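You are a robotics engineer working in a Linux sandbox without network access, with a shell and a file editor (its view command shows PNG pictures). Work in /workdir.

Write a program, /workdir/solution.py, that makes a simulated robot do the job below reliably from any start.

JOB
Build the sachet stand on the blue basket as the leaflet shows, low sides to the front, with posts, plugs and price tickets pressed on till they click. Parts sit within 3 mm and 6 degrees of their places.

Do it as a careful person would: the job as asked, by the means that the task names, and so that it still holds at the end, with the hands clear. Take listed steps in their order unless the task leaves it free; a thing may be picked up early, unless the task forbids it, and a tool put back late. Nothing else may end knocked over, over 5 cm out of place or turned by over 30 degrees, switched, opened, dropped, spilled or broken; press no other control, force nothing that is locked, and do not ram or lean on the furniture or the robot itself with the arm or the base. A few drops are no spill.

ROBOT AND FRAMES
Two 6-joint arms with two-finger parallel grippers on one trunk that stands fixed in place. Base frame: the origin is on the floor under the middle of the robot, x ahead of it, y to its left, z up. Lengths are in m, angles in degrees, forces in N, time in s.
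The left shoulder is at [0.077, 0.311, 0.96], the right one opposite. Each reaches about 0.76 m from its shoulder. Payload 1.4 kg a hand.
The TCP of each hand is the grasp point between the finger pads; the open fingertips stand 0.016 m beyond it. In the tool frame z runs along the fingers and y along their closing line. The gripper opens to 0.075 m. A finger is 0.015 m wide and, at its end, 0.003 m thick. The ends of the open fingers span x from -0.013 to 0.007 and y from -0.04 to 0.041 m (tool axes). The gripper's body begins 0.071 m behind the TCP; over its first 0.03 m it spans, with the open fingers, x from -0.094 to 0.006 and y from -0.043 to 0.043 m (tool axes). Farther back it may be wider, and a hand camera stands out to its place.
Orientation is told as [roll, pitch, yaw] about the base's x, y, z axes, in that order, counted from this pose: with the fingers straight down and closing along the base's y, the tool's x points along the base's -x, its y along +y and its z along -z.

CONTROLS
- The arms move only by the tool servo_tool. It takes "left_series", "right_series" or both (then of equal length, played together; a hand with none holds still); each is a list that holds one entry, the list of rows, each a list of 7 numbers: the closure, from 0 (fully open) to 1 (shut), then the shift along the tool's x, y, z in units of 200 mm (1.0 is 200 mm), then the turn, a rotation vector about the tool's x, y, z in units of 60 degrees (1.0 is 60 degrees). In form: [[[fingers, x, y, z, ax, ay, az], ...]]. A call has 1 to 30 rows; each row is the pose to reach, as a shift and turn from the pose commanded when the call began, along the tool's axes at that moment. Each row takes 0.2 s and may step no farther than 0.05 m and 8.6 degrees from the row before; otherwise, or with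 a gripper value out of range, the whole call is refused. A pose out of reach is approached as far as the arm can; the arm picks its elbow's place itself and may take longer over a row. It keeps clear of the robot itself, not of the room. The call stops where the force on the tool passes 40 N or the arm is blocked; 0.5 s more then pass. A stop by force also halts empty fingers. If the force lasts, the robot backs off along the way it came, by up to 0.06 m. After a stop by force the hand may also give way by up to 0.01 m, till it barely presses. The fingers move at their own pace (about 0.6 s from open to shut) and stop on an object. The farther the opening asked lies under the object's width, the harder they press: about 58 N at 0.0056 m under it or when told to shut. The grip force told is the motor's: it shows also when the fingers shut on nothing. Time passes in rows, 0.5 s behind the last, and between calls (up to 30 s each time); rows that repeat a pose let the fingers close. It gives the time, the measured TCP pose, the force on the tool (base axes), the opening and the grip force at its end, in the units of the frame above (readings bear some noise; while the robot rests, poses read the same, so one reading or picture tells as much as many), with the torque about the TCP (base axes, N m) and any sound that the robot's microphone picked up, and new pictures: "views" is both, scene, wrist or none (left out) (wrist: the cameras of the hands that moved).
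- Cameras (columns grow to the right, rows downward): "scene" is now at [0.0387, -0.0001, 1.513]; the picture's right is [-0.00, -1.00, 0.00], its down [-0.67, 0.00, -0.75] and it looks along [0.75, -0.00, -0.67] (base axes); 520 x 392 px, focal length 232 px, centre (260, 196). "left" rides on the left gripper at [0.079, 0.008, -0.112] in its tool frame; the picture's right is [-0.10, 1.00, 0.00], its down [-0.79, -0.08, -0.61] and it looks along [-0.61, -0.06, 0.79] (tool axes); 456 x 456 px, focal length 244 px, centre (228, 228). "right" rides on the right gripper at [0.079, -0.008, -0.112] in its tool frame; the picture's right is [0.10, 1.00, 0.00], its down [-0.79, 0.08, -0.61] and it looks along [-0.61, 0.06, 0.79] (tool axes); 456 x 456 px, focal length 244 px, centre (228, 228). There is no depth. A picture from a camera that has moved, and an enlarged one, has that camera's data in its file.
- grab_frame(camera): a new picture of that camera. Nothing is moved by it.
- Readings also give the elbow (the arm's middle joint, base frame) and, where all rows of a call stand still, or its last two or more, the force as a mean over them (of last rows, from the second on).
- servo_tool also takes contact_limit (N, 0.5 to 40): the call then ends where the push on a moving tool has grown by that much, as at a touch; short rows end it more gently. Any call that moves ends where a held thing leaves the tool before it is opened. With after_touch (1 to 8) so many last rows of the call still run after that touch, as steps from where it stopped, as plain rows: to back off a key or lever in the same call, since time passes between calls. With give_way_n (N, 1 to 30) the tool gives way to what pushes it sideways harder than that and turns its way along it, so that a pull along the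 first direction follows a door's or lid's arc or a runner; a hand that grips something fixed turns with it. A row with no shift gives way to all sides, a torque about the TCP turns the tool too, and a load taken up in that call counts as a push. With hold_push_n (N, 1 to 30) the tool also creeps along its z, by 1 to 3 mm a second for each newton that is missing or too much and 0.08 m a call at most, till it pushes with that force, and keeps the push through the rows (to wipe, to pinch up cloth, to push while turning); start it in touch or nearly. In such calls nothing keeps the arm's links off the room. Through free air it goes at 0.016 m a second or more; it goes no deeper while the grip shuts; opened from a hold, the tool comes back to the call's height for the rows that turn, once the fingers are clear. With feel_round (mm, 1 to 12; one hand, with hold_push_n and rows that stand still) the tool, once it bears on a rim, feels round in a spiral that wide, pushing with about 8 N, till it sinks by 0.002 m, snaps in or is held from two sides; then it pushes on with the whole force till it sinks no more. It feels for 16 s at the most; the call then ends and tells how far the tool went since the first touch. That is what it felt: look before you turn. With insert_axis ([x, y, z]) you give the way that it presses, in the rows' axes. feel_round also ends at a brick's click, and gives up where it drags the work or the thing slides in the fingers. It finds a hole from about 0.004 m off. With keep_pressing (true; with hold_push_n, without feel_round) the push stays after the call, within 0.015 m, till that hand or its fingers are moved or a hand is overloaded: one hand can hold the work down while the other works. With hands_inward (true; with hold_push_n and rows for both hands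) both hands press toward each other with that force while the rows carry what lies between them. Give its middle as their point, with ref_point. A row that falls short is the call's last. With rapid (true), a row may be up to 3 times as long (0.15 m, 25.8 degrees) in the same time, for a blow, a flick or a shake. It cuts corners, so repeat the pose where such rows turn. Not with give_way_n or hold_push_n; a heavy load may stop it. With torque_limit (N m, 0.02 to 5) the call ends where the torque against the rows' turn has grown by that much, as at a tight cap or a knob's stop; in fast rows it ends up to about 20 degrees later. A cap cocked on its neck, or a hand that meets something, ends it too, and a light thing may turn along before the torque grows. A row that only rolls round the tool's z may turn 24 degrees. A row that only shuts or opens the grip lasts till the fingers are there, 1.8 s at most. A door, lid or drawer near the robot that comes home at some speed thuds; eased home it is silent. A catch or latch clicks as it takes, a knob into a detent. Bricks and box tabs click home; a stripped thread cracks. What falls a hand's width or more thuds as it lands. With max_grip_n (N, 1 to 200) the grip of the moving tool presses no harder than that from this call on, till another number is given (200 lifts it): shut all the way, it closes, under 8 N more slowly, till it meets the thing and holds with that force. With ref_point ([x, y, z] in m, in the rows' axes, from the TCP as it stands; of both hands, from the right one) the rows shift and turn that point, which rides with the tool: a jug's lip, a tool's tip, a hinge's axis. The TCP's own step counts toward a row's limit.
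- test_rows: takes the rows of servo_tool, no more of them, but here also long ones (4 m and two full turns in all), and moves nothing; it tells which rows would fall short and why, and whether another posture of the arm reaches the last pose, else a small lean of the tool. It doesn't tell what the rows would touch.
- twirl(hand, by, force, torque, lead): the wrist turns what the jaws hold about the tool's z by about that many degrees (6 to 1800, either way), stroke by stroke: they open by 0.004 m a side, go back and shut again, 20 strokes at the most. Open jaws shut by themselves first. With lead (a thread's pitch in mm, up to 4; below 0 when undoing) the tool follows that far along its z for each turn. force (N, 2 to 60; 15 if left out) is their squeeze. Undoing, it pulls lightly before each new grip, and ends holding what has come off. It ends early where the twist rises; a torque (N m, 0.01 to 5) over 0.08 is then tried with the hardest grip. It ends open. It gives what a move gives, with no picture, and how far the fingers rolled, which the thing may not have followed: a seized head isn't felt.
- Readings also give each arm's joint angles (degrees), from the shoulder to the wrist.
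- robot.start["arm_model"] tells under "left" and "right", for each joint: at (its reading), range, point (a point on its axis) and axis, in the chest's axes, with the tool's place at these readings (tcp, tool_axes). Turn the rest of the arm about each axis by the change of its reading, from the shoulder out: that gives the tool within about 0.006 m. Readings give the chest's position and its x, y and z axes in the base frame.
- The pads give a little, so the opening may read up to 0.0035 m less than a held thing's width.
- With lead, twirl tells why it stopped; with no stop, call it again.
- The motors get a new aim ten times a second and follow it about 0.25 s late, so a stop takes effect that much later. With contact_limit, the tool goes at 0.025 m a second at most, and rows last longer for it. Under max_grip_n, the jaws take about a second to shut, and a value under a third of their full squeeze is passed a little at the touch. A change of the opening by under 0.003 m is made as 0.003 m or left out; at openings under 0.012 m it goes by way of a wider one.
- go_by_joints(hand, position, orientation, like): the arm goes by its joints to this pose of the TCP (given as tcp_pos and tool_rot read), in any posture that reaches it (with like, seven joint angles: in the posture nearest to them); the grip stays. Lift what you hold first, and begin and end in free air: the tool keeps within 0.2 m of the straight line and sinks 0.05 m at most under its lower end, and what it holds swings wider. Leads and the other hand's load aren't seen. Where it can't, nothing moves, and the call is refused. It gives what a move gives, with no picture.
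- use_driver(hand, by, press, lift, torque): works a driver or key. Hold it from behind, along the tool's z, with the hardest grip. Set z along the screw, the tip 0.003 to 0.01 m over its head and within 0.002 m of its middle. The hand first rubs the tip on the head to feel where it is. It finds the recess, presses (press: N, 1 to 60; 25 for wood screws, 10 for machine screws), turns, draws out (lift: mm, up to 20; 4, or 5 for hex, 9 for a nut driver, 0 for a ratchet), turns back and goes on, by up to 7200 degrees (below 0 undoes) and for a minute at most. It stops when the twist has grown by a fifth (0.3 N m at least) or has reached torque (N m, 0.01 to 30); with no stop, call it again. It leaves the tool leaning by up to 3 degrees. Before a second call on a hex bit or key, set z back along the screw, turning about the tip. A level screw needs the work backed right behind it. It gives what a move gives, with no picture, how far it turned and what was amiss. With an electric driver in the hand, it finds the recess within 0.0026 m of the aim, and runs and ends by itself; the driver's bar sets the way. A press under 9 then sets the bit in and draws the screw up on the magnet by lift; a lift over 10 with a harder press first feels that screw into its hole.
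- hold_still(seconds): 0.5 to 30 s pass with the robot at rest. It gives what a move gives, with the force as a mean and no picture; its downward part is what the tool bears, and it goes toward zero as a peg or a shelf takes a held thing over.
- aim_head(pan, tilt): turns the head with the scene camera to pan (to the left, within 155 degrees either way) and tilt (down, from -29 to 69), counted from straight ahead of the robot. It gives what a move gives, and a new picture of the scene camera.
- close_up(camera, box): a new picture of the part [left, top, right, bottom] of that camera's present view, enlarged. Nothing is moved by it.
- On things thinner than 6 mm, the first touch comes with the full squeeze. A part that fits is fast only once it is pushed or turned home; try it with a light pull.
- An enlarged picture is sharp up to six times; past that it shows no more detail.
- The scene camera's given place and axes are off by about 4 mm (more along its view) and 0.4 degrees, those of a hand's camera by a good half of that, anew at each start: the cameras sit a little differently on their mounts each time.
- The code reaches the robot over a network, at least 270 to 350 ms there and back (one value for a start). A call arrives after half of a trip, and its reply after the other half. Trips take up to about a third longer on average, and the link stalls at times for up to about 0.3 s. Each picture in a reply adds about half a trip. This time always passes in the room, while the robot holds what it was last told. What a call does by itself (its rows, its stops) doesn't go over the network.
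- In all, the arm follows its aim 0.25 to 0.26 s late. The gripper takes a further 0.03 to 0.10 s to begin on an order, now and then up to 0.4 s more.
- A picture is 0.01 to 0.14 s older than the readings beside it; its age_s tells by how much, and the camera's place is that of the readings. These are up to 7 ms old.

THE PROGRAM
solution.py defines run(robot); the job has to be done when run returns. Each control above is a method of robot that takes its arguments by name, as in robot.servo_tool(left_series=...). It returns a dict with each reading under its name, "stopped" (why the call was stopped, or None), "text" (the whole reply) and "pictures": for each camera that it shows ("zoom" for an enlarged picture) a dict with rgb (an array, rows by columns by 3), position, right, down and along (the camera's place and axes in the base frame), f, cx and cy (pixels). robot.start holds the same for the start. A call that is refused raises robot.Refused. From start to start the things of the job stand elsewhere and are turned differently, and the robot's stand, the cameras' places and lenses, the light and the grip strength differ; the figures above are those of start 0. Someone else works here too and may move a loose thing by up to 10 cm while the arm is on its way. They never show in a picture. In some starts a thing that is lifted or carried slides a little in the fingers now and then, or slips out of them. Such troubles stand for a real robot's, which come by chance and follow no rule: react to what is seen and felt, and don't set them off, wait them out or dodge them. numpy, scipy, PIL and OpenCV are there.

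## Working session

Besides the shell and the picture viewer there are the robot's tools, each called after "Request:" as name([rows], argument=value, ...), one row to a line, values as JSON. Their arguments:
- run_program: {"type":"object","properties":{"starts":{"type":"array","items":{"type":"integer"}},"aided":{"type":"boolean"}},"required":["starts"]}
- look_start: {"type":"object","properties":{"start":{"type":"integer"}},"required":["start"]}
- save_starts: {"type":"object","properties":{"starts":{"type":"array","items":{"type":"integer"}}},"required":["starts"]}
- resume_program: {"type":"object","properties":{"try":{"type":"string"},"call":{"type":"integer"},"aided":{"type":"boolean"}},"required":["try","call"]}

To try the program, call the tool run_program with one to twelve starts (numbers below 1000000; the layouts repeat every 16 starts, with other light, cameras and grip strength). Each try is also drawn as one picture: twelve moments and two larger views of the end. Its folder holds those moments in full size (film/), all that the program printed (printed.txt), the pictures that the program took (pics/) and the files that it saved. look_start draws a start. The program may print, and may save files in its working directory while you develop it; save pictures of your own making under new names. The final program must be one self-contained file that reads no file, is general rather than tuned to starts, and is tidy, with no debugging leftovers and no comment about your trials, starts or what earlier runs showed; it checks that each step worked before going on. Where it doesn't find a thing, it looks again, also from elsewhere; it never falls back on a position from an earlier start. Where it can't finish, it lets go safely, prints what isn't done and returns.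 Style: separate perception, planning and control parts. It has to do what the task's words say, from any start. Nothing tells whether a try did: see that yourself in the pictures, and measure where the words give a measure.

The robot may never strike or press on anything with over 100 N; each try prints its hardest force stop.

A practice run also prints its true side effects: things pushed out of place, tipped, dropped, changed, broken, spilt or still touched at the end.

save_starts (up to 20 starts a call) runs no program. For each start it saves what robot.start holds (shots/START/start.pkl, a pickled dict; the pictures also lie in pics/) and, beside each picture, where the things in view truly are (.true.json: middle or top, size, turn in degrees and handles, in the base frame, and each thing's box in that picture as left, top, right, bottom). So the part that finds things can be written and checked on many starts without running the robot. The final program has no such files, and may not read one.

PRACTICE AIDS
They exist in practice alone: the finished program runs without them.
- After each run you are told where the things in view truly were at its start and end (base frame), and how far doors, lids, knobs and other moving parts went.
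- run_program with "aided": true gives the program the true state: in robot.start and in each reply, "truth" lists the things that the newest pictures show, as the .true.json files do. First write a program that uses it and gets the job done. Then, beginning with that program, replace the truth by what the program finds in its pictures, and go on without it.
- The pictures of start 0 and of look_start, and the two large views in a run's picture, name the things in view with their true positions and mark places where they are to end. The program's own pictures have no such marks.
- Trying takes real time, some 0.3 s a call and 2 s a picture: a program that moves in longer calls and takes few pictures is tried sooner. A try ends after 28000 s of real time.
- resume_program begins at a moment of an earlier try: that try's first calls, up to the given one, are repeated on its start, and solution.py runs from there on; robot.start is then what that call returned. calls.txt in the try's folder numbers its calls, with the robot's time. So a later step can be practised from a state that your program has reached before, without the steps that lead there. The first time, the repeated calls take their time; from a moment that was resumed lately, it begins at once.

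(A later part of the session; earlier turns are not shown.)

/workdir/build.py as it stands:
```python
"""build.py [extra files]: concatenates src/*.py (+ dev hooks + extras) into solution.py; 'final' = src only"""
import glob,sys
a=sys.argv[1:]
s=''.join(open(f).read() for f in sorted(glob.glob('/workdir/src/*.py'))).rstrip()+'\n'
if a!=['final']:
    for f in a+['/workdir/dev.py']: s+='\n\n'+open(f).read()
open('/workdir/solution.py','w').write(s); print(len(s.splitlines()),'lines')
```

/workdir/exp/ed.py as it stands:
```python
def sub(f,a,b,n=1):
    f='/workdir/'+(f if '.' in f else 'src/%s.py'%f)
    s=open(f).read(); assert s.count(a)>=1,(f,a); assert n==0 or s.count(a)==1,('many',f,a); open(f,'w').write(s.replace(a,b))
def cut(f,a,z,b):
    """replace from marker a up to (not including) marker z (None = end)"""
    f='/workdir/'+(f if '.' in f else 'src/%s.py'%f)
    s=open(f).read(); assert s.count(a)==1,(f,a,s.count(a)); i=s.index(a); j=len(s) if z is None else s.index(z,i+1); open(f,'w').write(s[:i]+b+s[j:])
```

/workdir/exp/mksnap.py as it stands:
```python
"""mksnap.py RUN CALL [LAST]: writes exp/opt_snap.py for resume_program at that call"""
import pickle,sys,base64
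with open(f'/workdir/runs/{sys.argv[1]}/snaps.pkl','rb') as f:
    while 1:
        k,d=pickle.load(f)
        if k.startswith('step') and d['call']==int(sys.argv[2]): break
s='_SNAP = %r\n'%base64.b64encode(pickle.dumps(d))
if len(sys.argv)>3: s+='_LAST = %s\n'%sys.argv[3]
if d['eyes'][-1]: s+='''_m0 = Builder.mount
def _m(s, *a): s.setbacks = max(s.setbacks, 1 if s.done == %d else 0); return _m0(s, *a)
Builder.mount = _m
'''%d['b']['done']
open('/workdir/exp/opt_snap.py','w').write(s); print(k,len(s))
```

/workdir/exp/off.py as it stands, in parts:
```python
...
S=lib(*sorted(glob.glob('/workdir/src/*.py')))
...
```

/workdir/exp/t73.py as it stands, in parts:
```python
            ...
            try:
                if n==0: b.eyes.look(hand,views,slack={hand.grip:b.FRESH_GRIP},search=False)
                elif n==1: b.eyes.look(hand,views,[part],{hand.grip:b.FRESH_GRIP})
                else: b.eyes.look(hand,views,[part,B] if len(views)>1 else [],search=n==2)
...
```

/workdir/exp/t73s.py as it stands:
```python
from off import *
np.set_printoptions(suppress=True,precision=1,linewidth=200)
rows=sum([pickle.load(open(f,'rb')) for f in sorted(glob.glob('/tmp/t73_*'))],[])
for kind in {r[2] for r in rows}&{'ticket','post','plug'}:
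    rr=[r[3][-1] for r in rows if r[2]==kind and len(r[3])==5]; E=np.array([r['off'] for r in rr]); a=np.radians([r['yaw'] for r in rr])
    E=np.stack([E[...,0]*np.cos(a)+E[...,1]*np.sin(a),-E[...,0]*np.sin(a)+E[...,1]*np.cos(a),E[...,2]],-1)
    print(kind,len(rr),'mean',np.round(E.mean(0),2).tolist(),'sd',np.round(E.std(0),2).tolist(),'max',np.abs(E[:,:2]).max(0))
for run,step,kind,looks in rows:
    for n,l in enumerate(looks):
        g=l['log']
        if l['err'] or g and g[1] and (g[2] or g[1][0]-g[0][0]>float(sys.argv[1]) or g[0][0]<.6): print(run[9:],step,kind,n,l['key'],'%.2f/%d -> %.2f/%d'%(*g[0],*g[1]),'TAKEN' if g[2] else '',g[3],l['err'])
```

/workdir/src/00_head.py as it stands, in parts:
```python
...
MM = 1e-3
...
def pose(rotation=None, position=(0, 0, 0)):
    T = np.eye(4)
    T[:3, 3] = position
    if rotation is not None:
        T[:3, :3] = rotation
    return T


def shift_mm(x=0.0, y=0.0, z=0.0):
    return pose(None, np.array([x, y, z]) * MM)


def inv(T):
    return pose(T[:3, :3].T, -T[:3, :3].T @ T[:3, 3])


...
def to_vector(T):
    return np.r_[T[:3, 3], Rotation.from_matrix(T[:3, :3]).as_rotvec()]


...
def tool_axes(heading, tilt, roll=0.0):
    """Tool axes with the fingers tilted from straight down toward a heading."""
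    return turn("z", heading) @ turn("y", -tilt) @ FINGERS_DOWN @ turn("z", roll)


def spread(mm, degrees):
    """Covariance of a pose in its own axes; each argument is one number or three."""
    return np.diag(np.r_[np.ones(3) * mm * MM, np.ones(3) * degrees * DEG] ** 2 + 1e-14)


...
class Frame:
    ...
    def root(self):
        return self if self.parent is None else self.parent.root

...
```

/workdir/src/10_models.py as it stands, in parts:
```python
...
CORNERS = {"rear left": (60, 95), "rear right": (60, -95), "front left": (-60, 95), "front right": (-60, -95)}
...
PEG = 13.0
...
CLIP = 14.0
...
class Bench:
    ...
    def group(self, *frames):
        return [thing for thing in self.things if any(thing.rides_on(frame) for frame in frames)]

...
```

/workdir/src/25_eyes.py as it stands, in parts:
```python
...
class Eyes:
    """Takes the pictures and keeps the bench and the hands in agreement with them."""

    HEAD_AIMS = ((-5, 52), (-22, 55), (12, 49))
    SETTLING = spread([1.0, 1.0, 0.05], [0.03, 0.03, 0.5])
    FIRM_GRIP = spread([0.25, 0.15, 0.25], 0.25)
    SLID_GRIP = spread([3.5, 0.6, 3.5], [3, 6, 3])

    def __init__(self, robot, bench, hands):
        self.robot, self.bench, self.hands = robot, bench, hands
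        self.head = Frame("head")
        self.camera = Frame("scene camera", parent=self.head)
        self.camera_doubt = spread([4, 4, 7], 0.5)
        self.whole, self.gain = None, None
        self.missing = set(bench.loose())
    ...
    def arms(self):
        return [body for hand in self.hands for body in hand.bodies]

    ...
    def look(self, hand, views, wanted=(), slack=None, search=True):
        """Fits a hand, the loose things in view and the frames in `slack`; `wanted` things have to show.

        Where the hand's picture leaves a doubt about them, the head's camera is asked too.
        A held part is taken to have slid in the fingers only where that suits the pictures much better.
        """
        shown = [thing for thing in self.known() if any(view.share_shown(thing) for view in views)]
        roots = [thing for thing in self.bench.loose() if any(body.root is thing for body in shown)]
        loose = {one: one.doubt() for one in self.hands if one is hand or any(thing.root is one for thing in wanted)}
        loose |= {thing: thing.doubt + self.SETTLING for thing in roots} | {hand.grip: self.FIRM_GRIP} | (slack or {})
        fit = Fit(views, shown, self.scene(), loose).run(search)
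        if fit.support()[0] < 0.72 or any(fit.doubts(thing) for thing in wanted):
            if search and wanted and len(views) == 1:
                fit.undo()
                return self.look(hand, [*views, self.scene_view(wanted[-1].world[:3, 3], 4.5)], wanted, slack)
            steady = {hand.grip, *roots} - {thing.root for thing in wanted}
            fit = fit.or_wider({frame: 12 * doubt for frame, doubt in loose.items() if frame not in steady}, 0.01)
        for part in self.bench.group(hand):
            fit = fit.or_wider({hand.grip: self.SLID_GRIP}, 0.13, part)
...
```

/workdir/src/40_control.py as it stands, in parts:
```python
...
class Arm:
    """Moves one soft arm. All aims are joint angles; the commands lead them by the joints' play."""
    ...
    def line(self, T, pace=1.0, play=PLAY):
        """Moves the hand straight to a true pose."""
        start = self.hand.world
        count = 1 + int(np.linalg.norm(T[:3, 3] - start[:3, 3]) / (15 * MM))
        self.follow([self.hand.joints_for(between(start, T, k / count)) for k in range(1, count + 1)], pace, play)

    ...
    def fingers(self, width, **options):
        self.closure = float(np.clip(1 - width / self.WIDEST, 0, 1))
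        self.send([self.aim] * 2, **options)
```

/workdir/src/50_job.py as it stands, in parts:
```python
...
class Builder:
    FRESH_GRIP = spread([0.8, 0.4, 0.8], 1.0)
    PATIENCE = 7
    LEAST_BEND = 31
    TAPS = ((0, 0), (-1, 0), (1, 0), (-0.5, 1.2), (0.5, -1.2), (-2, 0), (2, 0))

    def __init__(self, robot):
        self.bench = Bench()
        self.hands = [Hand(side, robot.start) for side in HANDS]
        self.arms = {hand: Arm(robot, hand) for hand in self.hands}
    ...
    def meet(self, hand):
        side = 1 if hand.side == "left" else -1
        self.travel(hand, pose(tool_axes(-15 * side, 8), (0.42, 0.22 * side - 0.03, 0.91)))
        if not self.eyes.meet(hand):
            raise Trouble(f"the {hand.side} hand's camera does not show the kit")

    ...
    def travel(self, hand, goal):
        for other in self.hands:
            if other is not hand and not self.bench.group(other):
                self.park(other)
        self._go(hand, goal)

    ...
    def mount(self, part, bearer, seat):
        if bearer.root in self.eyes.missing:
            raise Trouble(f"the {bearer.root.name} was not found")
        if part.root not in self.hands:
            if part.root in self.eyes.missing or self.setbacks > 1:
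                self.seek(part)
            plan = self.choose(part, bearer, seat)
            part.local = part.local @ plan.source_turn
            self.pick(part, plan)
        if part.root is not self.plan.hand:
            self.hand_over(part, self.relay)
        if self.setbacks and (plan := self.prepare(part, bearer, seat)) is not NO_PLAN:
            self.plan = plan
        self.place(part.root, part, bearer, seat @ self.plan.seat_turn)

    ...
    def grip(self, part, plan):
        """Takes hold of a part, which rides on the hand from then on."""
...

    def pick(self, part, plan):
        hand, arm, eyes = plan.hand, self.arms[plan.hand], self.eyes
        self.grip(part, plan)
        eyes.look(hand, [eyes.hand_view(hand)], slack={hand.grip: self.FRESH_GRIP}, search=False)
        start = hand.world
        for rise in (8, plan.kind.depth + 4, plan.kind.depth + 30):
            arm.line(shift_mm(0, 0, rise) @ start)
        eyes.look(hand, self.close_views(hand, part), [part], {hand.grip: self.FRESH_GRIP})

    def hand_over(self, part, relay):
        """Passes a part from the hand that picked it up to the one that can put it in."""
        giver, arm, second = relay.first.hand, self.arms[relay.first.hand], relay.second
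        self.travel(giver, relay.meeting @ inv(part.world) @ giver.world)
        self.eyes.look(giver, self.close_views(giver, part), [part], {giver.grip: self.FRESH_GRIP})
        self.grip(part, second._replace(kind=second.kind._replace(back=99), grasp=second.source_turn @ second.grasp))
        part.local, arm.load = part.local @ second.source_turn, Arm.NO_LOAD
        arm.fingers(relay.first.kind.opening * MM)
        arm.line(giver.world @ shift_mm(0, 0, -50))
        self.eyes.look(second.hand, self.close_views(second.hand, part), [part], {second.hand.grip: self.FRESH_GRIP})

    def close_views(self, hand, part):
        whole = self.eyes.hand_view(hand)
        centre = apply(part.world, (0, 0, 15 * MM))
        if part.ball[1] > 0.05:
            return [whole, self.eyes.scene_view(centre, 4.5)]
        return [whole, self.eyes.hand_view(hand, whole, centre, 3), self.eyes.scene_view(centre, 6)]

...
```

```bash
cd /workdir && sed -n '/^class Fit/,$p' src/20_perception.py; sed -n '/^KINDS/,/^def /p' src/30_planning.py | head -60
```

```text
class Fit:
    """Moves frames so that the bodies' edges lie on those in the views.

    `loose` maps each frame that may move to the covariance of its present pose. Afterwards
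    `covariance` holds what is left of it, and `support` tells how well a body was seen.
    """

    def __init__(self, views, bodies, scene, loose):
        self.views, self.bodies, self.scene, self.loose = views, bodies, scene, loose
        self.frames = list(loose)
        self.anchors = [frame.local.copy() for frame in self.frames]
        self.prior = np.zeros((6 * len(loose),) * 2)
        for k, covariance in enumerate(loose.values()):
            self.prior[6 * k:6 * k + 6, 6 * k:6 * k + 6] = covariance
        self.posterior = self.prior
        self.matches = []

    def run(self, search=True):
        if search:
            self.search()
        for span in (9.0, 4.0, 2.5):
            self.refine(span)
        return self

    def covariance(self, frame):
        k = 6 * self.frames.index(frame)
        return self.posterior[k:k + 6, k:k + 6]

    def support(self, *bodies):
        """The share of the bodies' expected edge points that were found, and how many were expected."""
        found = np.concatenate([[]] + [hits[~e.shaded] for e, hits in self.matches if not bodies or e.body in bodies])
        return found.sum() / max(len(found), 1), len(found)

    def confirms(self, least):
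        share, expected = self.support()
        return share > least and expected > 40

    def doubts(self, *bodies):
        share, expected = self.support(*bodies)
        return (0.72 - share) * expected > 3

    def misses(self, *bodies):
        """Whether the views speak against the bodies being where they are thought to be."""
        share, expected = self.support(*bodies)
        return (0.58 - share) * expected > 12

    def or_wider(self, loose, margin, *bodies):
        """Fits again with more freedom. That fit is kept and returned if it suits the bodies better by a margin."""
        found = [frame.local for frame in self.frames]
        share, expected = self.support(*bodies)
        margin += 4 / max(expected, 1)
        if share + margin > 1:
            return self
        self.undo()
        wider = Fit(self.views, self.bodies, self.scene, self.loose | loose).run().run()
        if wider.support(*bodies)[0] > share + margin and np.prod(wider.support(*bodies)) > share * expected:
            return wider
        for frame, local in zip(self.frames, found):
            frame.local = local
        return self

    def undo(self):
        for frame, anchor in zip(self.frames, self.anchors):
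            frame.local = anchor.copy()

    def _edges(self, spacing):
        found = [Edges(view, body, self.scene, spacing)
                 for view in self.views for body in self.bodies if view.share_shown(body)]
        return [edges for edges in found if len(edges)]

    def _offset(self):
        return np.concatenate([to_vector(inv(a) @ f.local) for a, f in zip(self.anchors, self.frames)])

    def _move(self, change):
        for frame, v in zip(self.frames, change.reshape(-1, 6)):
            frame.local = frame.local @ from_vector(v)

    def search(self, trials=900):
        """Coarse alignment: random poses are scored by the colours on both sides of the edges."""
        random = np.random.default_rng(0)
        groups = [(e, np.flatnonzero((e.sides[0] != e.sides[1]) & (e.sides.min(0) < WHITE))) for e in self._edges(8.0)]
        thin = 1 + sum(len(rows) for _, rows in groups) // 300
        groups = [(e, rows[::thin], e.motion(self.frames)[rows[::thin]]) for e, rows in groups if len(rows)]
        if not groups:
            return
        root = np.linalg.cholesky(self.prior)
        motion = np.concatenate([m for _, _, m in groups]).reshape(-1, len(root)) @ root
        _, gains, modes = np.linalg.svd(motion / np.sqrt(len(motion) / 2), full_matrices=False)
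        gains, modes = gains[gains > 1.5], modes[gains > 1.5] @ root.T
        if not len(gains):
            return
        cloud = random.normal(size=(3 * trials, len(gains))) * random.uniform(0.3, 1.5, (3 * trials, 1))
        for blur in (8, 4, 4, 2, 2)[0 if gains[0] > 12 else 2:]:
            score, count = 0.0, 0
            for edges, rows, moves in groups:
                at = edges.pixels[rows] + (cloud @ (moves @ modes.T).reshape(-1, len(gains)).T).reshape(-1, len(rows), 2)
                key = edges.sides[:, rows].min(0)
                out = edges.across[rows] * np.where(key == edges.sides[0, rows], blur, -blur)[:, None]
                score = score + (edges.view.lookup(key, at - out, blur) - edges.view.lookup(key, at + out, blur)).sum(1)
                count += len(rows)
            best = cloud[np.argsort(0.002 * (cloud ** 2).sum(1) - score / count)[:trials // 30]]
            jitter = random.normal(size=(trials, len(gains))) * np.minimum(0.45 * blur / gains, 0.5)
            cloud = np.vstack([best, np.repeat(best, 30, axis=0) + jitter])
        self._move(best[0] @ modes)

    def refine(self, span):
        """Robust least squares on the edges found within `span` pixels."""
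        groups = self._edges(6.0)
        self.matches = []
        if not groups:
            return
        offsets, merit = (np.vstack(column) for column in zip(*(e.candidates(span) for e in groups)))
        J = np.vstack([np.einsum("ni,nij->nj", e.across, e.motion(self.frames)) for e in groups])
        floor = np.concatenate([
            np.hypot(0.45, 0.12 * MM * e.view.f / e.view.project(apply(e.body.world, e.points))[1]) for e in groups])
        stiffness, offset = np.linalg.inv(self.prior), self._offset()
        change = np.zeros(len(offset))
        for width in np.geomspace(span / 2, 0.3, 12):
            sigma = np.hypot(width, floor)
            miss = (offsets - (J @ change)[:, None]) / sigma[:, None]
            belief = merit * np.exp(-0.5 * miss ** 2)
            total = belief.sum(1)
            weight = total / (total + 0.15) / (2 * sigma) ** 2
            wanted = (belief * offsets).sum(1) / (total + 1e-12)
            information = J.T @ (weight[:, None] * J) + stiffness
            change = np.linalg.solve(information, J.T @ (weight * wanted) - stiffness @ offset)
        self._move(change)
        self.posterior = np.linalg.inv(information)
        hits = ((np.abs(miss) < 2.2) & (merit > 0.08)).any(1)
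        self.matches = list(zip(groups, np.split(hits, np.cumsum([len(e) for e in groups])[:-1])))
```

```bash
cd /workdir && cp -r src bak/src_024b && grep -n "def rest_pose" -A8 src/*.py && grep -n "^KINDS" -B28 -A50 src/*.py | cut -d- -f3- | head -120
```

```text
src/30_planning.py:319:def rest_pose(side):
src/30_planning.py-320-    return pose(tool_axes(0, 15), (0.29, 0.45 if side == "left" else -0.45, 1.0))
src/30_planning.py-321-
src/30_planning.py-322-
src/30_planning.py-323-def leaflet_steps():
src/30_planning.py-324-    """The leaflet's order: kind and colour of each part, the basket that bears it and its place there."""
src/30_planning.py-325-    for below, colour in zip((None, *TIERS), TIERS):
src/30_planning.py-326-        if below:
src/30_planning.py-327-            yield "basket", colour, below, (0, 0, TIER)
    return [box(both(11), both(11), (-22, -1), "dark", False)]


def arm_links():
    """Upper arm, forearm and wrist, each in the axes of the joint that moves it."""
    return [[box(both(40), both(42), (-40, 300), "dark", False)],
            [Round(-60, 0, (34, 0), (34, 280), "dark", False), box((-95, 40), both(42), (-40, 110), "dark", False)],
            [box(both(40), both(38), (-30, 105), "dark", False), box((-105, 0), both(32), (40, 105), "dark", False)]]


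def surface_points(solids, spacing_mm):
    """Points spread over the faces of solids."""
    step, points = spacing_mm * MM, []
    for solid in solids:
        for a, b, c in solid.corners[ConvexHull(solid.corners).simplices]:
            count = int(np.linalg.norm([a - b, b - c, c - a], axis=1).max() / step) + 1
            i, j = np.triu_indices(count + 1)
            points.append((np.outer(i, a) + np.outer(j - i, b) + np.outer(count - j, c)) / count)
    points = np.vstack([solid.corners for solid in solids] + points)
    return points[np.unique(np.floor(points / step), axis=0, return_index=True)[1]]


# How each kind of part is handled: the width where it is held and the opening that goes round it,
# how far the fingers reach over it and how much of that way they come lengthwise, how deep it goes in,
# where it goes in and how closely it has to be aimed, the height of the face that takes a push if it
# has to click (all mm), its weight (N) and the turn (degrees) after which it looks the same.
# Baskets are slid by their corners or pillars.
Kind = namedtuple("Kind", "width opening overlap back depth feet within shoulder weight symmetry")
src/10_models.py:124:KINDS = {
    "basket": Kind(3, 20, 28, 0, 12, list(CORNERS.values()), 1.3, None, 1.4, 360),
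    "post": Kind(18, 32, 42, 0, PEG, [(0, 0)], 1.1, 69, 0.1, 10),
    "plug": Kind(22, 36, 17, 0, PEG, [(0, 0)], 1.1, 31, 0.1, 10),
    "ticket": Kind(38, 51, 17, 0, CLIP, [(0, -19), (0, 19)], 0.7, 34, 0.1, 180),
    "divider": Kind(3, 20, 22, 0, 26, [(-57, 0), (57, 0)], 0.8, None, 0.15, 180),
    "header": Kind(16, 28, 28, 12, PEG, [(0, -95), (0, 95)], 1.2, None, 0.55, 360),
    "corner": Kind(22, 36, 26, 60, 0, [], 0, None, 0, 10),
    "pillar": Kind(18, 32, 26, 60, 0, [], 0, None, 0, 10),
}

# Where one hand can pinch a fallen part and leave room for the other: the point, the closing axis and the width.
SPARE_HOLDS = {
    "post": [((0, 0, 22), "y", 18), ((0, 0, 32), "y", 18)],
    "plug": [((0, 0, 5), "y", 12)],
    "ticket": [((0, 0, 7), "y", 38), ((0, 0, 17), "z", 34), ((0, 0, 5), "x", 9.6)],
    "divider": [hold for x in both(44) for hold in (((x, 0, 15), "z", 30), ((x, 0, 7), "y", 3))],
    "header": [((0, 0, 42), "z", 41), ((0, 0, 54), "x", 4), *(((0, y, 8), "y", 12) for y in both(95)),
               *(((x, y, 54), "y", 16) for x in both(2) for y in both(95))],
}


class Thing(Frame):
    """A part or a rack. `doubt` is the covariance of its pose on what carries it, `source` where it rested last."""

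    def __init__(self, kind, solids, parent=None, at=(0, 0, 0)):
        self.kind, self.colour = kind, solids[0].colour
        super().__init__(kind if self.colour == "wood" else f"{self.colour} {kind}", solids, shift_mm(*at), parent)
        self.doubt = spread(0.1, 0.1)
        self.source = self.resting_place()

    def resting_place(self):
        return Frame("source", local=self.local, parent=self.parent)


class Bench:
    """The kit on the table: three baskets and five racks with their parts."""

    def __init__(self):
        self.baskets = {colour: Thing("basket", basket(colour)) for colour in TIERS}
        self.stand = self.baskets["blue"]
        racks = [Thing("header rack", header_rack()), Thing("post rack", post_rack()),
                 Thing("ticket rack", ticket_rack()), Thing("divider rack", divider_rack()),
                 Thing("plug rack", plug_rack())]
        self.bases = [*self.baskets.values(), *racks]
        self.things = self.bases + [Thing("header", header(), racks[0], (0, 0, 8))]
        self.things += [Thing("post", post(colour), racks[1], (x, y, 8))
                        for x, colour in ((-22, "blue"), (22, "red")) for y in (-60, -20, 20, 60)]
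        self.things += [Thing("ticket", ticket(colour), racks[2], (0, y, 12))
                        for y, colour in ((-58, "blue"), (0, "green"), (58, "red"))]
        self.things += [Thing("divider", divider(), racks[3], (0, y, 8)) for y in (-40, 0, 40)]
```

```bash
cd /workdir && ls runs | tail -30; ls runs/024_start42 | head -5; ls runs/024_start42/pics | wc -l; ls /tmp/t73* 2>/dev/null | wc -l; cat exp/off.py
```

```text
021_start6
021_start9
022_start0
022_start11
022_start6
022_start9
023_start29
023_start30
023_start31
023_start33
023_start34
023_start35
023_start36
023_start37
023_start38
023_start39
023_start40
023_start41
024_start42
024_start43
024_start44
024_start45
024_start46
024_start47
024_start49
024_start50
024_start51
024_start52
024_start56
024_start64
calls.txt
film
film.png
fit001.jpg
fit002.jpg
576
13
"""offline replay helpers"""
from tools import *
import sys,os
np.set_printoptions(suppress=True,precision=2,linewidth=200)
S=lib(*sorted(glob.glob('/workdir/src/*.py')))
_dev=open('/workdir/dev.py').read()
import textwrap
exec(textwrap.dedent(_dev[_dev.index('    def _dump(b)'):_dev.index('    _init0 =')]),S.__dict__)
OLD=lib(*sorted(glob.glob('/workdir/bak/src_014/[012]*.py')))
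def _restore(h):
    if len(h.state)==24: return h._believe(h.state)
    o=OLD.Hand.__new__(OLD.Hand); o.side=h.side; o.state=h.state; T=o.pose_at(h.q)
    h._believe(np.r_[o._terms(h.q)@o.state[:15],np.zeros(6),o.state[15:18],0,0,0,o.state[18:],0,0,0]); h.covariance=np.diag((S.Hand.SIGMA*.05)**2)
S._restore=_restore
def snaps(run):
    out={}
    with open(f'/workdir/runs/{run}/snaps.pkl','rb') as f:
        while 1:
            try: k,d=pickle.load(f); out.setdefault(k,d)
            except EOFError: return out
class Run:
    def __init__(s,run):
        s.run=run; s.start,s.log=pickle.load(open(f'/workdir/runs/{run}/log.pkl','rb')); s.snaps=snaps(run)
        files=[f for f in sorted(glob.glob(f'/workdir/runs/{run}/pics/*.png'),key=lambda f:int(os.path.basename(f).split('_')[0])) if '/000_' not in f]
        calls=[n for n,(a,kw,r) in enumerate(s.log) if r['pictures']]
        s.files=dict(zip(calls,files)); s.ok=len(files)==len(calls)
    def pic(s,n):
        p=dict(list(s.log[n][2]['pictures'].values())[0]); p['rgb']=cv2.imread(s.files[n])[:,:,::-1].copy(); return p
    def builder(s,key):
        b=S.Builder(types.SimpleNamespace(start=s.start)); S._load(b,s.snaps[key]); return b
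    def views(s,b,key):
        n=s.snaps[key]['call']-1; out=[]; hand=None
        while n in s.files:
            cam=s.log[n][1].get('camera','scene'); p=s.pic(n)
            if cam=='scene': out.insert(0,S.View(p,b.eyes.camera,b.eyes.gain))
            else: hand=b.hands[S.HANDS.index(cam)]; out.insert(0,S.View(p,hand.camera,hand.gain))
            n-=1
        return hand,out
```

```bash
cd /workdir && cat exp/ed.py && ./py exp/t73s.py .3 | head -20 && sed -i "s/if n==0: b.eyes.look(hand,views,slack={hand.grip:b.FRESH_GRIP},search=False)/if n==0: pass/" exp/t73.py && sed -i "s/FRESH_GRIP = spread(\[0.8, 0.4, 0.8\], 1.0)/FRESH_GRIP = spread([1.0, 0.5, 1.0], 1.3)/" src/50_job.py && mkdir -p /tmp/old73 && mv /tmp/t73_* /tmp/old73/ && R=$(ls -d runs/024_* | xargs -n1 basename) && (echo $R | tr ' ' '\n' | xargs -P2 -n1 ./py exp/t73.py > /tmp/t73.log 2>&1 &) ; sleep 570; ls /tmp/t73_* | wc -l
```

```text
def sub(f,a,b,n=1):
    f='/workdir/'+(f if '.' in f else 'src/%s.py'%f)
    s=open(f).read(); assert s.count(a)>=1,(f,a); assert n==0 or s.count(a)==1,('many',f,a); open(f,'w').write(s.replace(a,b))
def cut(f,a,z,b):
    """replace from marker a up to (not including) marker z (None = end)"""
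    f='/workdir/'+(f if '.' in f else 'src/%s.py'%f)
    s=open(f).read(); assert s.count(a)==1,(f,a,s.count(a)); i=s.index(a); j=len(s) if z is None else s.index(z,i+1); open(f,'w').write(s[:i]+b+s[j:])
ticket 28 mean [-0.33, 0.07, 1.92] sd [0.47, 0.44, 0.48] max [1.8 1.1]
49 14 ticket 3 fit127 0.59/32 -> 0.61/31  [-0.3 -0.   1.  -0.2 -1.1  0.2] 
50 7 ticket 7 fit087 0.53/30 -> 0.52/29  [ 0.3 -0.  -0.5 -0.2  0.7 -0. ] 
50 7 ticket 8 fit088 0.53/30 -> 0.55/31  [ 0.4 -0.1 -1.1  0.1  1.9 -0. ] 
50 7 ticket 16 fit114 0.55/29 -> 0.59/29  [ 0.4 -0.  -1.1 -0.2  2.4  0.1] 
50 7 ticket 17 fit115 0.55/29 -> 0.57/28  [ 0.2  0.  -0.8 -0.3  1.9  0.1] 
50 14 ticket 2 fit167 0.59/34 -> 0.58/31  [-0.4  0.1  1.6 -0.3 -1.7  0.2] 
11
```

```bash
cd /workdir && sleep 60; cat /tmp/t73.log; ./py exp/t73s.py .07 | head -60; cat > exp/t75.py <<'E'
from off import *
np.set_printoptions(suppress=True,precision=1,linewidth=200)
rows=sum([pickle.load(open(f,'rb')) for f in sorted(glob.glob('/tmp/t73_*'))],[])
for kind in ('divider','header','basket'):
    D=[]
    for run,step,k,looks in rows:
        if k==kind and len(looks)>3:
            l=looks[3]; d=S.to_vector(S.inv(l['old'])@l['G'])*np.repeat([1e3,57.3],3); D.append(d)
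            if np.abs(d).max()>1.5: print(run,step,k,len(looks),d,'new G',S.to_vector(l['G'])*np.repeat([1e3,57.3],3))
    print(kind,len(D),np.std(D,0),np.abs(D).max(0))
E
./py exp/t75.py
```

```text
ticket 26 mean [-0.39, 0.04, 1.95] sd [0.48, 0.45, 0.5] max [1.9 1.1]
post 81 mean [0.3, -0.13, 1.63] sd [0.5, 0.33, 0.52] max [1.5 1.1]
plug 18 mean [-0.13, 0.08, 1.79] sd [0.56, 0.28, 0.56] max [1.  0.6]
42 5 post 2 fit057 0.56/16 -> 0.76/17  [-1.4 -0.1  1.9  0.   0.9  0.1] 
42 5 post 4 fit059 0.57/14 -> 0.75/16  [-2.5 -0.1  2.8 -0.1 -1.5  0.1] 
42 16 header 1 fit147 0.65/92 -> 0.88/94 TAKEN [-3.2 -0.7 -3.2 -3.5  1.1 -1.3] 
43 16 header 2 fit140 0.62/78 -> 0.95/73 TAKEN [-0.7  0.8  2.3  6.   0.8  2.8] 
44 2 post 5 fit037 0.50/36 -> 0.53/32  [ 0.2  0.1  1.8 -0.2 -1.5 -0.1] 
44 3 post 4 fit044 0.59/17 -> 0.45/22  [ 0.  -0.1 -0.4  0.5  2.2 -0.3] 
44 5 post 2 fit056 0.50/16 -> 0.74/19  [ 0.7 -0.   0.9  0.1 -2.1  0. ] 
44 15 divider 3 fit129 0.70/74 -> 0.78/80  [-0.5 -0.4 -0.5  0.1  2.  -3.5] 
44 17 plug 4 fit149 0.58/19 -> 0.58/19  [-0.1  0.   0.2  0.1 -0.3 -0.1] 
45 5 post 2 fit056 0.63/19 -> 0.72/18  [-0.8  0.1  0.9 -0.4  0.5  0.1] 
45 5 post 3 fit057 0.72/29 -> 0.83/29  [ 1.   0.   0.7 -0.  -2.3 -0. ] 
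45 5 post 4 fit058 0.59/17 -> 0.59/17  [-1.9 -0.1  1.9 -0.1 -1.2  0.2] 
45 15 divider 3 fit128 0.66/71 -> 0.83/76  [ 0.5 -0.5 -0.8  0.2  1.2 -3.4] 
45 17 plug 1 fit150 0.65/117 -> 0.75/114  [-0.7  0.2 -1.5  0.2  9.1 -1.7] 
45 17 plug 4 fit153 0.50/18 -> 0.73/11  [ 4.3 -0.   4.   0.5  1.3 -0.5] 
45 18 plug 2 fit158 0.61/31 -> 0.69/29  [ 0.5 -0.  -0.7  0.1  0.7 -0.1] 
46 2 post 2 fit034 0.47/55 -> 0.67/57  [-1.9 -0.1  0.8 -0.5  1.3  0.9] 
46 2 post 3 fit035 0.61/67 -> 0.74/72  [-1.7 -0.1  0.5 -0.2  1.   0.7] 
46 2 post 5 fit037 0.53/36 -> 0.48/33  [-0.6 -0.   0.9 -0.1 -1.4  0.1] 
47 5 post 2 fit055 0.58/19 -> 0.85/20  [ 0.4 -0.1  1.1  0.3 -1.2 -0.1] 
47 5 post 3 fit056 0.63/38 -> 0.90/40 TAKEN [-0.9 -0.2  2.6 -0.4 -0.   0.5] 
47 16 header 1 fit135 0.76/103 -> 0.95/125 TAKEN [-1.4  0.5  1.8  1.9  1.4  2. ] 
49 3 post 2 fit041 0.57/28 -> 0.56/27  [-0.9  0.   1.1 -0.1 -1.6  0.1] 
49 3 post 3 fit042 0.57/28 -> 0.54/28  [-0.9  0.   1.1 -0.2 -1.5  0.1] 
49 3 post 5 fit046 0.38/24 -> 0.53/30  [ 1.4  0.1 -1.3  0.5  0.4 -1.1] 
49 5 post 3 fit060 0.56/16 -> 0.82/11  [-0.4  0.1  3.5  0.1 -1.4 -0.2] 
49 14 ticket 2 fit126 0.59/32 -> 0.60/30  [-0.2  0.   1.2 -0.2 -1.1  0.1] 
50 7 ticket 7 fit087 0.53/30 -> 0.55/31  [ 0.3 -0.1 -0.6  0.   0.9  0.1] 
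50 7 ticket 8 fit088 0.53/30 -> 0.58/31  [ 0.3 -0.1 -0.7  0.1  1.2  0.1] 
50 7 ticket 16 fit114 0.55/29 -> 0.59/29  [ 0.4 -0.  -1.  -0.2  2.2  0.1] 
50 7 ticket 17 fit115 0.55/29 -> 0.57/28  [ 0.2  0.  -0.9 -0.3  2.4  0.1] 
50 15 divider 2 fit199 0.79/81 -> 0.93/73  [ 0.  -0.  -2.4  0.3 -1.6 -0.3] 
50 15 divider 3 fit200 0.67/87 -> 0.78/85  [ 3.9 -0.2  7.7  1.1  7.7 -0.1] 
50 17 plug 4 fit236 0.38/13 -> 0.50/14  [ 0.2  0.   0.4  0.   0.9 -0.3] 
50 18 plug 1 fit240 0.73/128 -> 0.82/128  [ 0.3  0.3 -1.3 -0.5 -1.7 -0.6] 
50 18 plug 2 fit241 0.48/31 -> 0.59/32  [ 1.  -0.1 -1.4  0.4  1.  -0.2] 
51 6 basket 2 fit062 0.66/93 -> 0.81/93  [ 2.1 -0.   1.5 -0.   0.4  0.1] 
51 18 plug 2 fit147 0.63/30 -> 0.77/30  [ 0.1 -0.  -0.4  0.9  1.6 -0.7] 
52 17 plug 1 fit151 0.68/116 -> 0.77/117  [ 0.9  0.1 -2.7 -0.2 -3.3 -0. ] 
52 17 plug 3 fit155 0.72/116 -> 0.82/117  [ 1.3  0.  -1.6 -0.  -5.3 -0. ] 
52 17 plug 4 fit156 0.59/17 -> 0.67/18  [-0.7  0.   1.2  0.3  0.5 -0.4] 
56 2 post 4 fit036 0.74/35 -> 0.82/38  [-0.6  0.   0.5 -0.1  0.2  0. ] 
56 17 plug 4 fit147 0.56/18 -> 0.48/27  [-0.4  0.1  0.9  0.5  2.4 -1.2] 
56 18 plug 2 fit152 0.59/29 -> 0.63/30  [ 1.3  0.1 -3.1  0.4  1.8 -0.6] 
024_start50 15 divider 4 [-0.2 -0.   1.7 -0.1  1.1  0.3] new G [-0.2  0.3 -0.1 -0.2  0.4  0.2]
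024_start52 1 divider 5 [-2.3  0.1 -1.1 -0.   1.7 -0.2] new G [-0.2 -0.1  0.2 -0.4 -0.5 -0.4]
divider 33 [0.4 0.1 0.5 0.1 0.4 0.1] [2.3 0.1 1.7 0.1 1.7 0.3]
024_start44 16 header 4 [ 1.4  0.2 -1.2 -0.6 -2.8 -0.6] new G [-1.2  0.7  0.  -0.8  0.9 -0.3]
024_start45 16 header 4 [ 0.7  0.2 -1.7  0.3 -0.1 -0.8] new G [-1.8  0.5  1.3  0.2  1.9 -0.6]
024_start46 16 header 4 [ 1.   0.1 -2.6  0.5 -0.3 -0.2] new G [-2.7  0.8 -0.1  2.2  2.8  0.7]
024_start49 16 header 4 [ 0.6  0.  -2.  -0.4 -0.2  0.1] new G [-2.3 -0.6  0.3 -2.5  0.6 -0.9]
024_start50 16 header 4 [ 0.7 -0.  -2.3  0.3  0.  -0.1] new G [-0.9  0.6  1.4  2.1  1.2  1. ]
024_start51 16 header 4 [ 1.2  0.3 -2.4  0.6 -0.8 -0.4] new G [-1.4  0.9  1.5  0.8  2.   0.4]
024_start52 16 header 4 [ 0.3 -0.1 -1.6  0.1  0.1  0.1] new G [-2.   0.3 -0.7  0.4 -0.   0.7]
024_start56 16 header 4 [ 0.4 -0.1 -1.7  0.2  0.1 -0.1] new G [-0.7  0.5  0.3  1.7  1.1  0.6]
header 10 [0.4 0.2 0.7 0.3 0.9 0.3] [1.4 0.3 2.6 0.6 2.8 0.8]
basket 22 [0.1 0.1 0.3 0.1 0.1 0.1] [0.3 0.2 0.9 0.3 0.2 0.2]
```

```bash
cd /workdir && grep -n "GRIP" bak/src_024a/*.py | cut -c1-170; grep -n "Kind(\|_replace" src/*.py | grep -v '^src/10_models.py:1[23]' | cut -c1-200
```

```text
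bak/src_024a/50_job.py:6:    STILL_GRIP = spread([0.4, 0.2, 0.4], [0.3, 0.7, 0.3])
bak/src_024a/50_job.py:7:    FRESH_GRIP = spread([1.5, 0.5, 1.5], [1.2, 2, 1.2])
bak/src_024a/50_job.py:8:    CARRIED_GRIP = spread([2, 0.5, 2], [2, 4, 2])
bak/src_024a/50_job.py:213:        eyes.look(hand, [eyes.hand_view(hand)], slack={hand.grip: self.FRESH_GRIP}, search=False)
bak/src_024a/50_job.py:217:        eyes.look(hand, self.close_views(hand, part), [part], {hand.grip: self.CARRIED_GRIP})
bak/src_024a/50_job.py:223:        self.eyes.look(giver, self.close_views(giver, part), [part], {giver.grip: self.CARRIED_GRIP})
bak/src_024a/50_job.py:228:        self.eyes.look(second.hand, self.close_views(second.hand, part), [part], {second.hand.grip: self.CARRIED_GRIP})
bak/src_024a/50_job.py:283:        eyes.look(hand, [eyes.hand_view(hand)], [part, bearer], {hand.grip: self.CARRIED_GRIP})
bak/src_024a/50_job.py:288:            eyes.look(hand, self.close_views(hand, part), [part, bearer], {hand.grip: self.FRESH_GRIP}, search=False)
bak/src_024a/50_job.py:307:            eyes.look(hand, [eyes.hand_view(hand)], slack={hand.grip: self.STILL_GRIP}, search=False)
src/30_planning.py:143:        handling = KINDS[kind]._replace(width=width, opening=width + 14, overlap=20, back=15)
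src/30_planning.py:186:        second = second._replace(source_turn=pose(turn("z", angle)))
src/50_job.py:243:        self.grip(part, second._replace(kind=second.kind._replace(back=99), grasp=second.source_turn @ second.grasp))
```

```bash
cd /workdir && grep -n "hand.grip" bak/src_024a/*.py | cut -c1-200
```

```text
bak/src_024a/50_job.py:205:        hand.grip.local = np.eye(4)
bak/src_024a/50_job.py:206:        part.attach(hand.grip)
bak/src_024a/50_job.py:213:        eyes.look(hand, [eyes.hand_view(hand)], slack={hand.grip: self.FRESH_GRIP}, search=False)
bak/src_024a/50_job.py:217:        eyes.look(hand, self.close_views(hand, part), [part], {hand.grip: self.CARRIED_GRIP})
bak/src_024a/50_job.py:228:        self.eyes.look(second.hand, self.close_views(second.hand, part), [part], {second.hand.grip: self.CARRIED_GRIP})
bak/src_024a/50_job.py:283:        eyes.look(hand, [eyes.hand_view(hand)], [part, bearer], {hand.grip: self.CARRIED_GRIP})
bak/src_024a/50_job.py:288:            eyes.look(hand, self.close_views(hand, part), [part, bearer], {hand.grip: self.FRESH_GRIP}, search=False)
bak/src_024a/50_job.py:307:            eyes.look(hand, [eyes.hand_view(hand)], slack={hand.grip: self.STILL_GRIP}, search=False)
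```

```bash
cd /workdir && cat > /tmp/e.py <<'E'
from ed import *
cut('10_models','# How each kind of part is handled','# Where one hand can pinch','''# How each kind of part is handled: the width where it is held and the opening that goes round it,
# how far the fingers reach over it and how much of that way they come lengthwise, how far it may creep
# in them between two looks, how deep it goes in, where it goes in and how closely it has to be aimed,
# the height of the face that takes a push if it has to click (all mm), its weight (N) and the turn
# (degrees) after which it looks the same. Baskets are slid by their corners or pillars.
Kind = namedtuple("Kind", "width opening overlap back creep depth feet within shoulder weight symmetry")
KINDS = {
    "basket": Kind(3, 20, 28, 0, 1.2, 12, list(CORNERS.values()), 1.3, None, 1.4, 360),
    "post": Kind(18, 32, 42, 0, 0.4, PEG, [(0, 0)], 1.1, 69, 0.1, 10),
    "plug": Kind(22, 36, 17, 0, 0.4, PEG, [(0, 0)], 1.1, 31, 0.1, 10),
    "ticket": Kind(38, 51, 17, 0, 0.25, CLIP, [(0, -19), (0, 19)], 0.7, 34, 0.1, 180),
    "divider": Kind(3, 20, 22, 0, 0.25, 26, [(-57, 0), (57, 0)], 0.8, None, 0.15, 180),
    "header": Kind(16, 28, 28, 12, 1.5, PEG, [(0, -95), (0, 95)], 1.2, None, 0.55, 360),
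    "corner": Kind(22, 36, 26, 60, 0, 0, [], 0, None, 0, 10),
    "pillar": Kind(18, 32, 26, 60, 0, 0, [], 0, None, 0, 10),
}

''')
sub('25_eyes','    FIRM_GRIP = spread([0.25, 0.15, 0.25], 0.25)\n','    GRIP_PLAY = spread([1, 0.45, 1], [1, 1.3, 1])\n')
sub('25_eyes','''        loose |= {thing: thing.doubt + self.SETTLING for thing in roots} | {hand.grip: self.FIRM_GRIP} | (slack or {})
''','''        loose |= {hand.grip: KINDS[part.kind].creep ** 2 * self.GRIP_PLAY for part in self.bench.group(hand)}
        loose |= {thing: thing.doubt + self.SETTLING for thing in roots} | (slack or {})
''')
sub('50_job','    FRESH_GRIP = spread([1.0, 0.5, 1.0], 1.3)\n','')
sub('50_job','''        side = 1 if hand.side == "left" else -1
        self.travel(hand, pose(tool_axes(-15 * side, 8), (0.42, 0.22 * side - 0.03, 0.91)))
''','''        self.travel(hand, viewing_pose(hand.side))
''')
sub('30_planning','''def leaflet_steps():''','''def viewing_pose(side):
    """Where a hand overlooks the kit while the head's camera sees its fingers from the side."""
    way = 1 if side == "left" else -1
    return pose(tool_axes(-15 * way, 8), (0.42, 0.22 * way - 0.03, 0.91))


def leaflet_steps():''')
cut('50_job','    def pick(self','    def close_views','''    def pick(self, part, plan):
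        self.grip(part, plan)
        start = plan.hand.world
        for rise in (8, plan.kind.depth + 4, plan.kind.depth + 30):
            self.arms[plan.hand].line(shift_mm(0, 0, rise) @ start)
        self.inspect(part)

    def hand_over(self, part, relay):
        """Passes a part from the hand that picked it up to the one that can put it in."""
        giver, arm, second = relay.first.hand, self.arms[relay.first.hand], relay.second
        self.travel(giver, relay.meeting @ inv(part.world) @ giver.world)
        self.inspect(part)
        self.grip(part, second._replace(kind=second.kind._replace(back=99), grasp=second.source_turn @ second.grasp))
        part.local, arm.load = part.local @ second.source_turn, Arm.NO_LOAD
        arm.fingers(relay.first.kind.opening * MM)
        arm.line(giver.world @ shift_mm(0, 0, -50))
        self.inspect(part)

    def inspect(self, part):
        """Looks how a part lies in the fingers."""
        hand, doubt = part.root, KINDS[part.kind].creep + (1.6 if self.setbacks else 0.8)
        self.eyes.look(hand, self.close_views(hand, part), [part], {hand.grip: doubt ** 2 * Eyes.GRIP_PLAY})

''')
sub('50_job','''            self.pick(part, plan)
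        if part.root is not self.plan.hand:
''','''            self.pick(part, plan)
        elif part.kind in ("divider", "ticket") and part.root is self.plan.hand:
            self.travel(part.root, viewing_pose(part.root.side))
            self.inspect(part)
        if part.root is not self.plan.hand:
''')
sub('exp/t73.py','elif n==1: b.eyes.look(hand,views,[part],{hand.grip:b.FRESH_GRIP})','elif n==1: b.eyes.look(hand,views,[part],{hand.grip:(S.KINDS[kind].creep+.8)**2*S.Eyes.GRIP_PLAY})')
E
./py /tmp/e.py && grep -n "GRIP" src/*.py | cut -c1-150; ./py exp/mksnap.py 024_start42 730; ./py build.py exp/opt_snap.py; tail -c 400 exp/opt_snap.py
```

```text
src/25_eyes.py:140:    GRIP_PLAY = spread([1, 0.45, 1], [1, 1.3, 1])
src/25_eyes.py:141:    SLID_GRIP = spread([3.5, 0.6, 3.5], [3, 6, 3])
src/25_eyes.py:283:        loose |= {hand.grip: KINDS[part.kind].creep ** 2 * self.GRIP_PLAY for part in self.bench.group(hand)}
src/25_eyes.py:293:            fit = fit.or_wider({hand.grip: self.SLID_GRIP}, 0.13, part)
src/50_job.py:251:        self.eyes.look(hand, self.close_views(hand, part), [part], {hand.grip: doubt ** 2 * Eyes.GRIP_PLAY})
step16 33036
2249 lines
RljA5jaGVzdCBwb3NpdGlvbpRdlChHvxo24uscQy1HgAAAAAAAAABHP+65I6Kcd5pljApjaGVzdCBheGVzlF2UKF2UKEc/8AAAAAAAAEcAAAAAAAAAAEcAAAAAAAAAAGVdlChHAAAAAAAAAABHP/AAAAAAAABHAAAAAAAAAABlXZQoRwAAAAAAAAAARwAAAAAAAAAARz/wAAAAAAAAZWWMDmhlYWQgcGFuLCB0aWx0lF2UKEfAFAAAAAAAAEdASfMzMzMzM2V1dS4='
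_m0 = Builder.mount
def _m(s, *a): s.setbacks = max(s.setbacks, 1 if s.done == 16 else 0); return _m0(s, *a)
Builder.mount = _m
```

Request:
resume_program(try="024_start42", call=730)

```text
start 42: the program ran to its end; ended at 2575 s after 274 calls; force stops 0; side effects: none; picture: runs/025_start42/film.png
truly, at the start (base frame, m): blue basket middle [0.62, -0.071, 0.762], turned -89.0 degrees; basket divider middle [0.467, -0.243, 0.774], turned -92.0 degrees; red basket middle [0.682, 0.211, 0.762], turned -106.0 degrees; basket divider middle [0.465, -0.283, 0.774], turned -92.0 degrees; green basket middle [0.646, -0.349, 0.762], turned -93.0 degrees; basket divider middle [0.464, -0.323, 0.774], turned -92.0 degrees; header sign middle [0.789, -0.092, 0.781], turned -61.0 degrees; blue price ticket middle [0.46, -0.087, 0.769], turned -93.0 degrees; blue post middle [0.491, 0.224, 0.788], turned -99.0 degrees; blue post middle [0.484, 0.185, 0.788], turned -99.0 degrees; blue post middle [0.478, 0.145, 0.788], turned -99.0 degrees; blue post middle [0.472, 0.106, 0.788], turned -99.0 degrees; red price ticket middle [0.467, 0.029, 0.769], turned -93.0 degrees; red post middle [0.534, 0.217, 0.788], turned -99.0 degrees; red post middle [0.528, 0.178, 0.788], turned -99.0 degrees; red post middle [0.521, 0.138, 0.788], turned -99.0 degrees
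truly, at the end (base frame, m): blue basket middle [0.628, -0.094, 0.762], turned -94.0 degrees; basket divider middle [0.627, -0.095, 0.97], turned -94.0 degrees; red basket middle [0.628, -0.095, 0.862], turned -94.0 degrees; basket divider middle [0.629, -0.095, 0.87], turned -94.0 degrees; green basket middle [0.628, -0.095, 0.962], turned -94.0 degrees; basket divider middle [0.629, -0.094, 0.77], turned -94.0 degrees; header sign middle [0.433, -0.543, 0.748], turned -91.0 degrees; blue price ticket middle [0.572, -0.045, 0.773], turned -94.0 degrees; blue post middle [0.575, 0.005, 0.812], turned -139.0 degrees; blue post middle [0.561, -0.184, 0.812], turned -140.0 degrees; blue post middle [0.681, -0.193, 0.812], turned -133.0 degrees; red price ticket middle [0.572, -0.045, 0.873], turned -94.0 degrees; red post middle [0.576, 0.005, 0.912], turned -124.0 degrees; red post middle [0.695, -0.004, 0.912], turned -134.0 degrees; red post middle [0.562, -0.185, 0.912], turned -133.0 degrees; red post middle [0.681, -0.194, 0.912], turned -135.0 degrees
```

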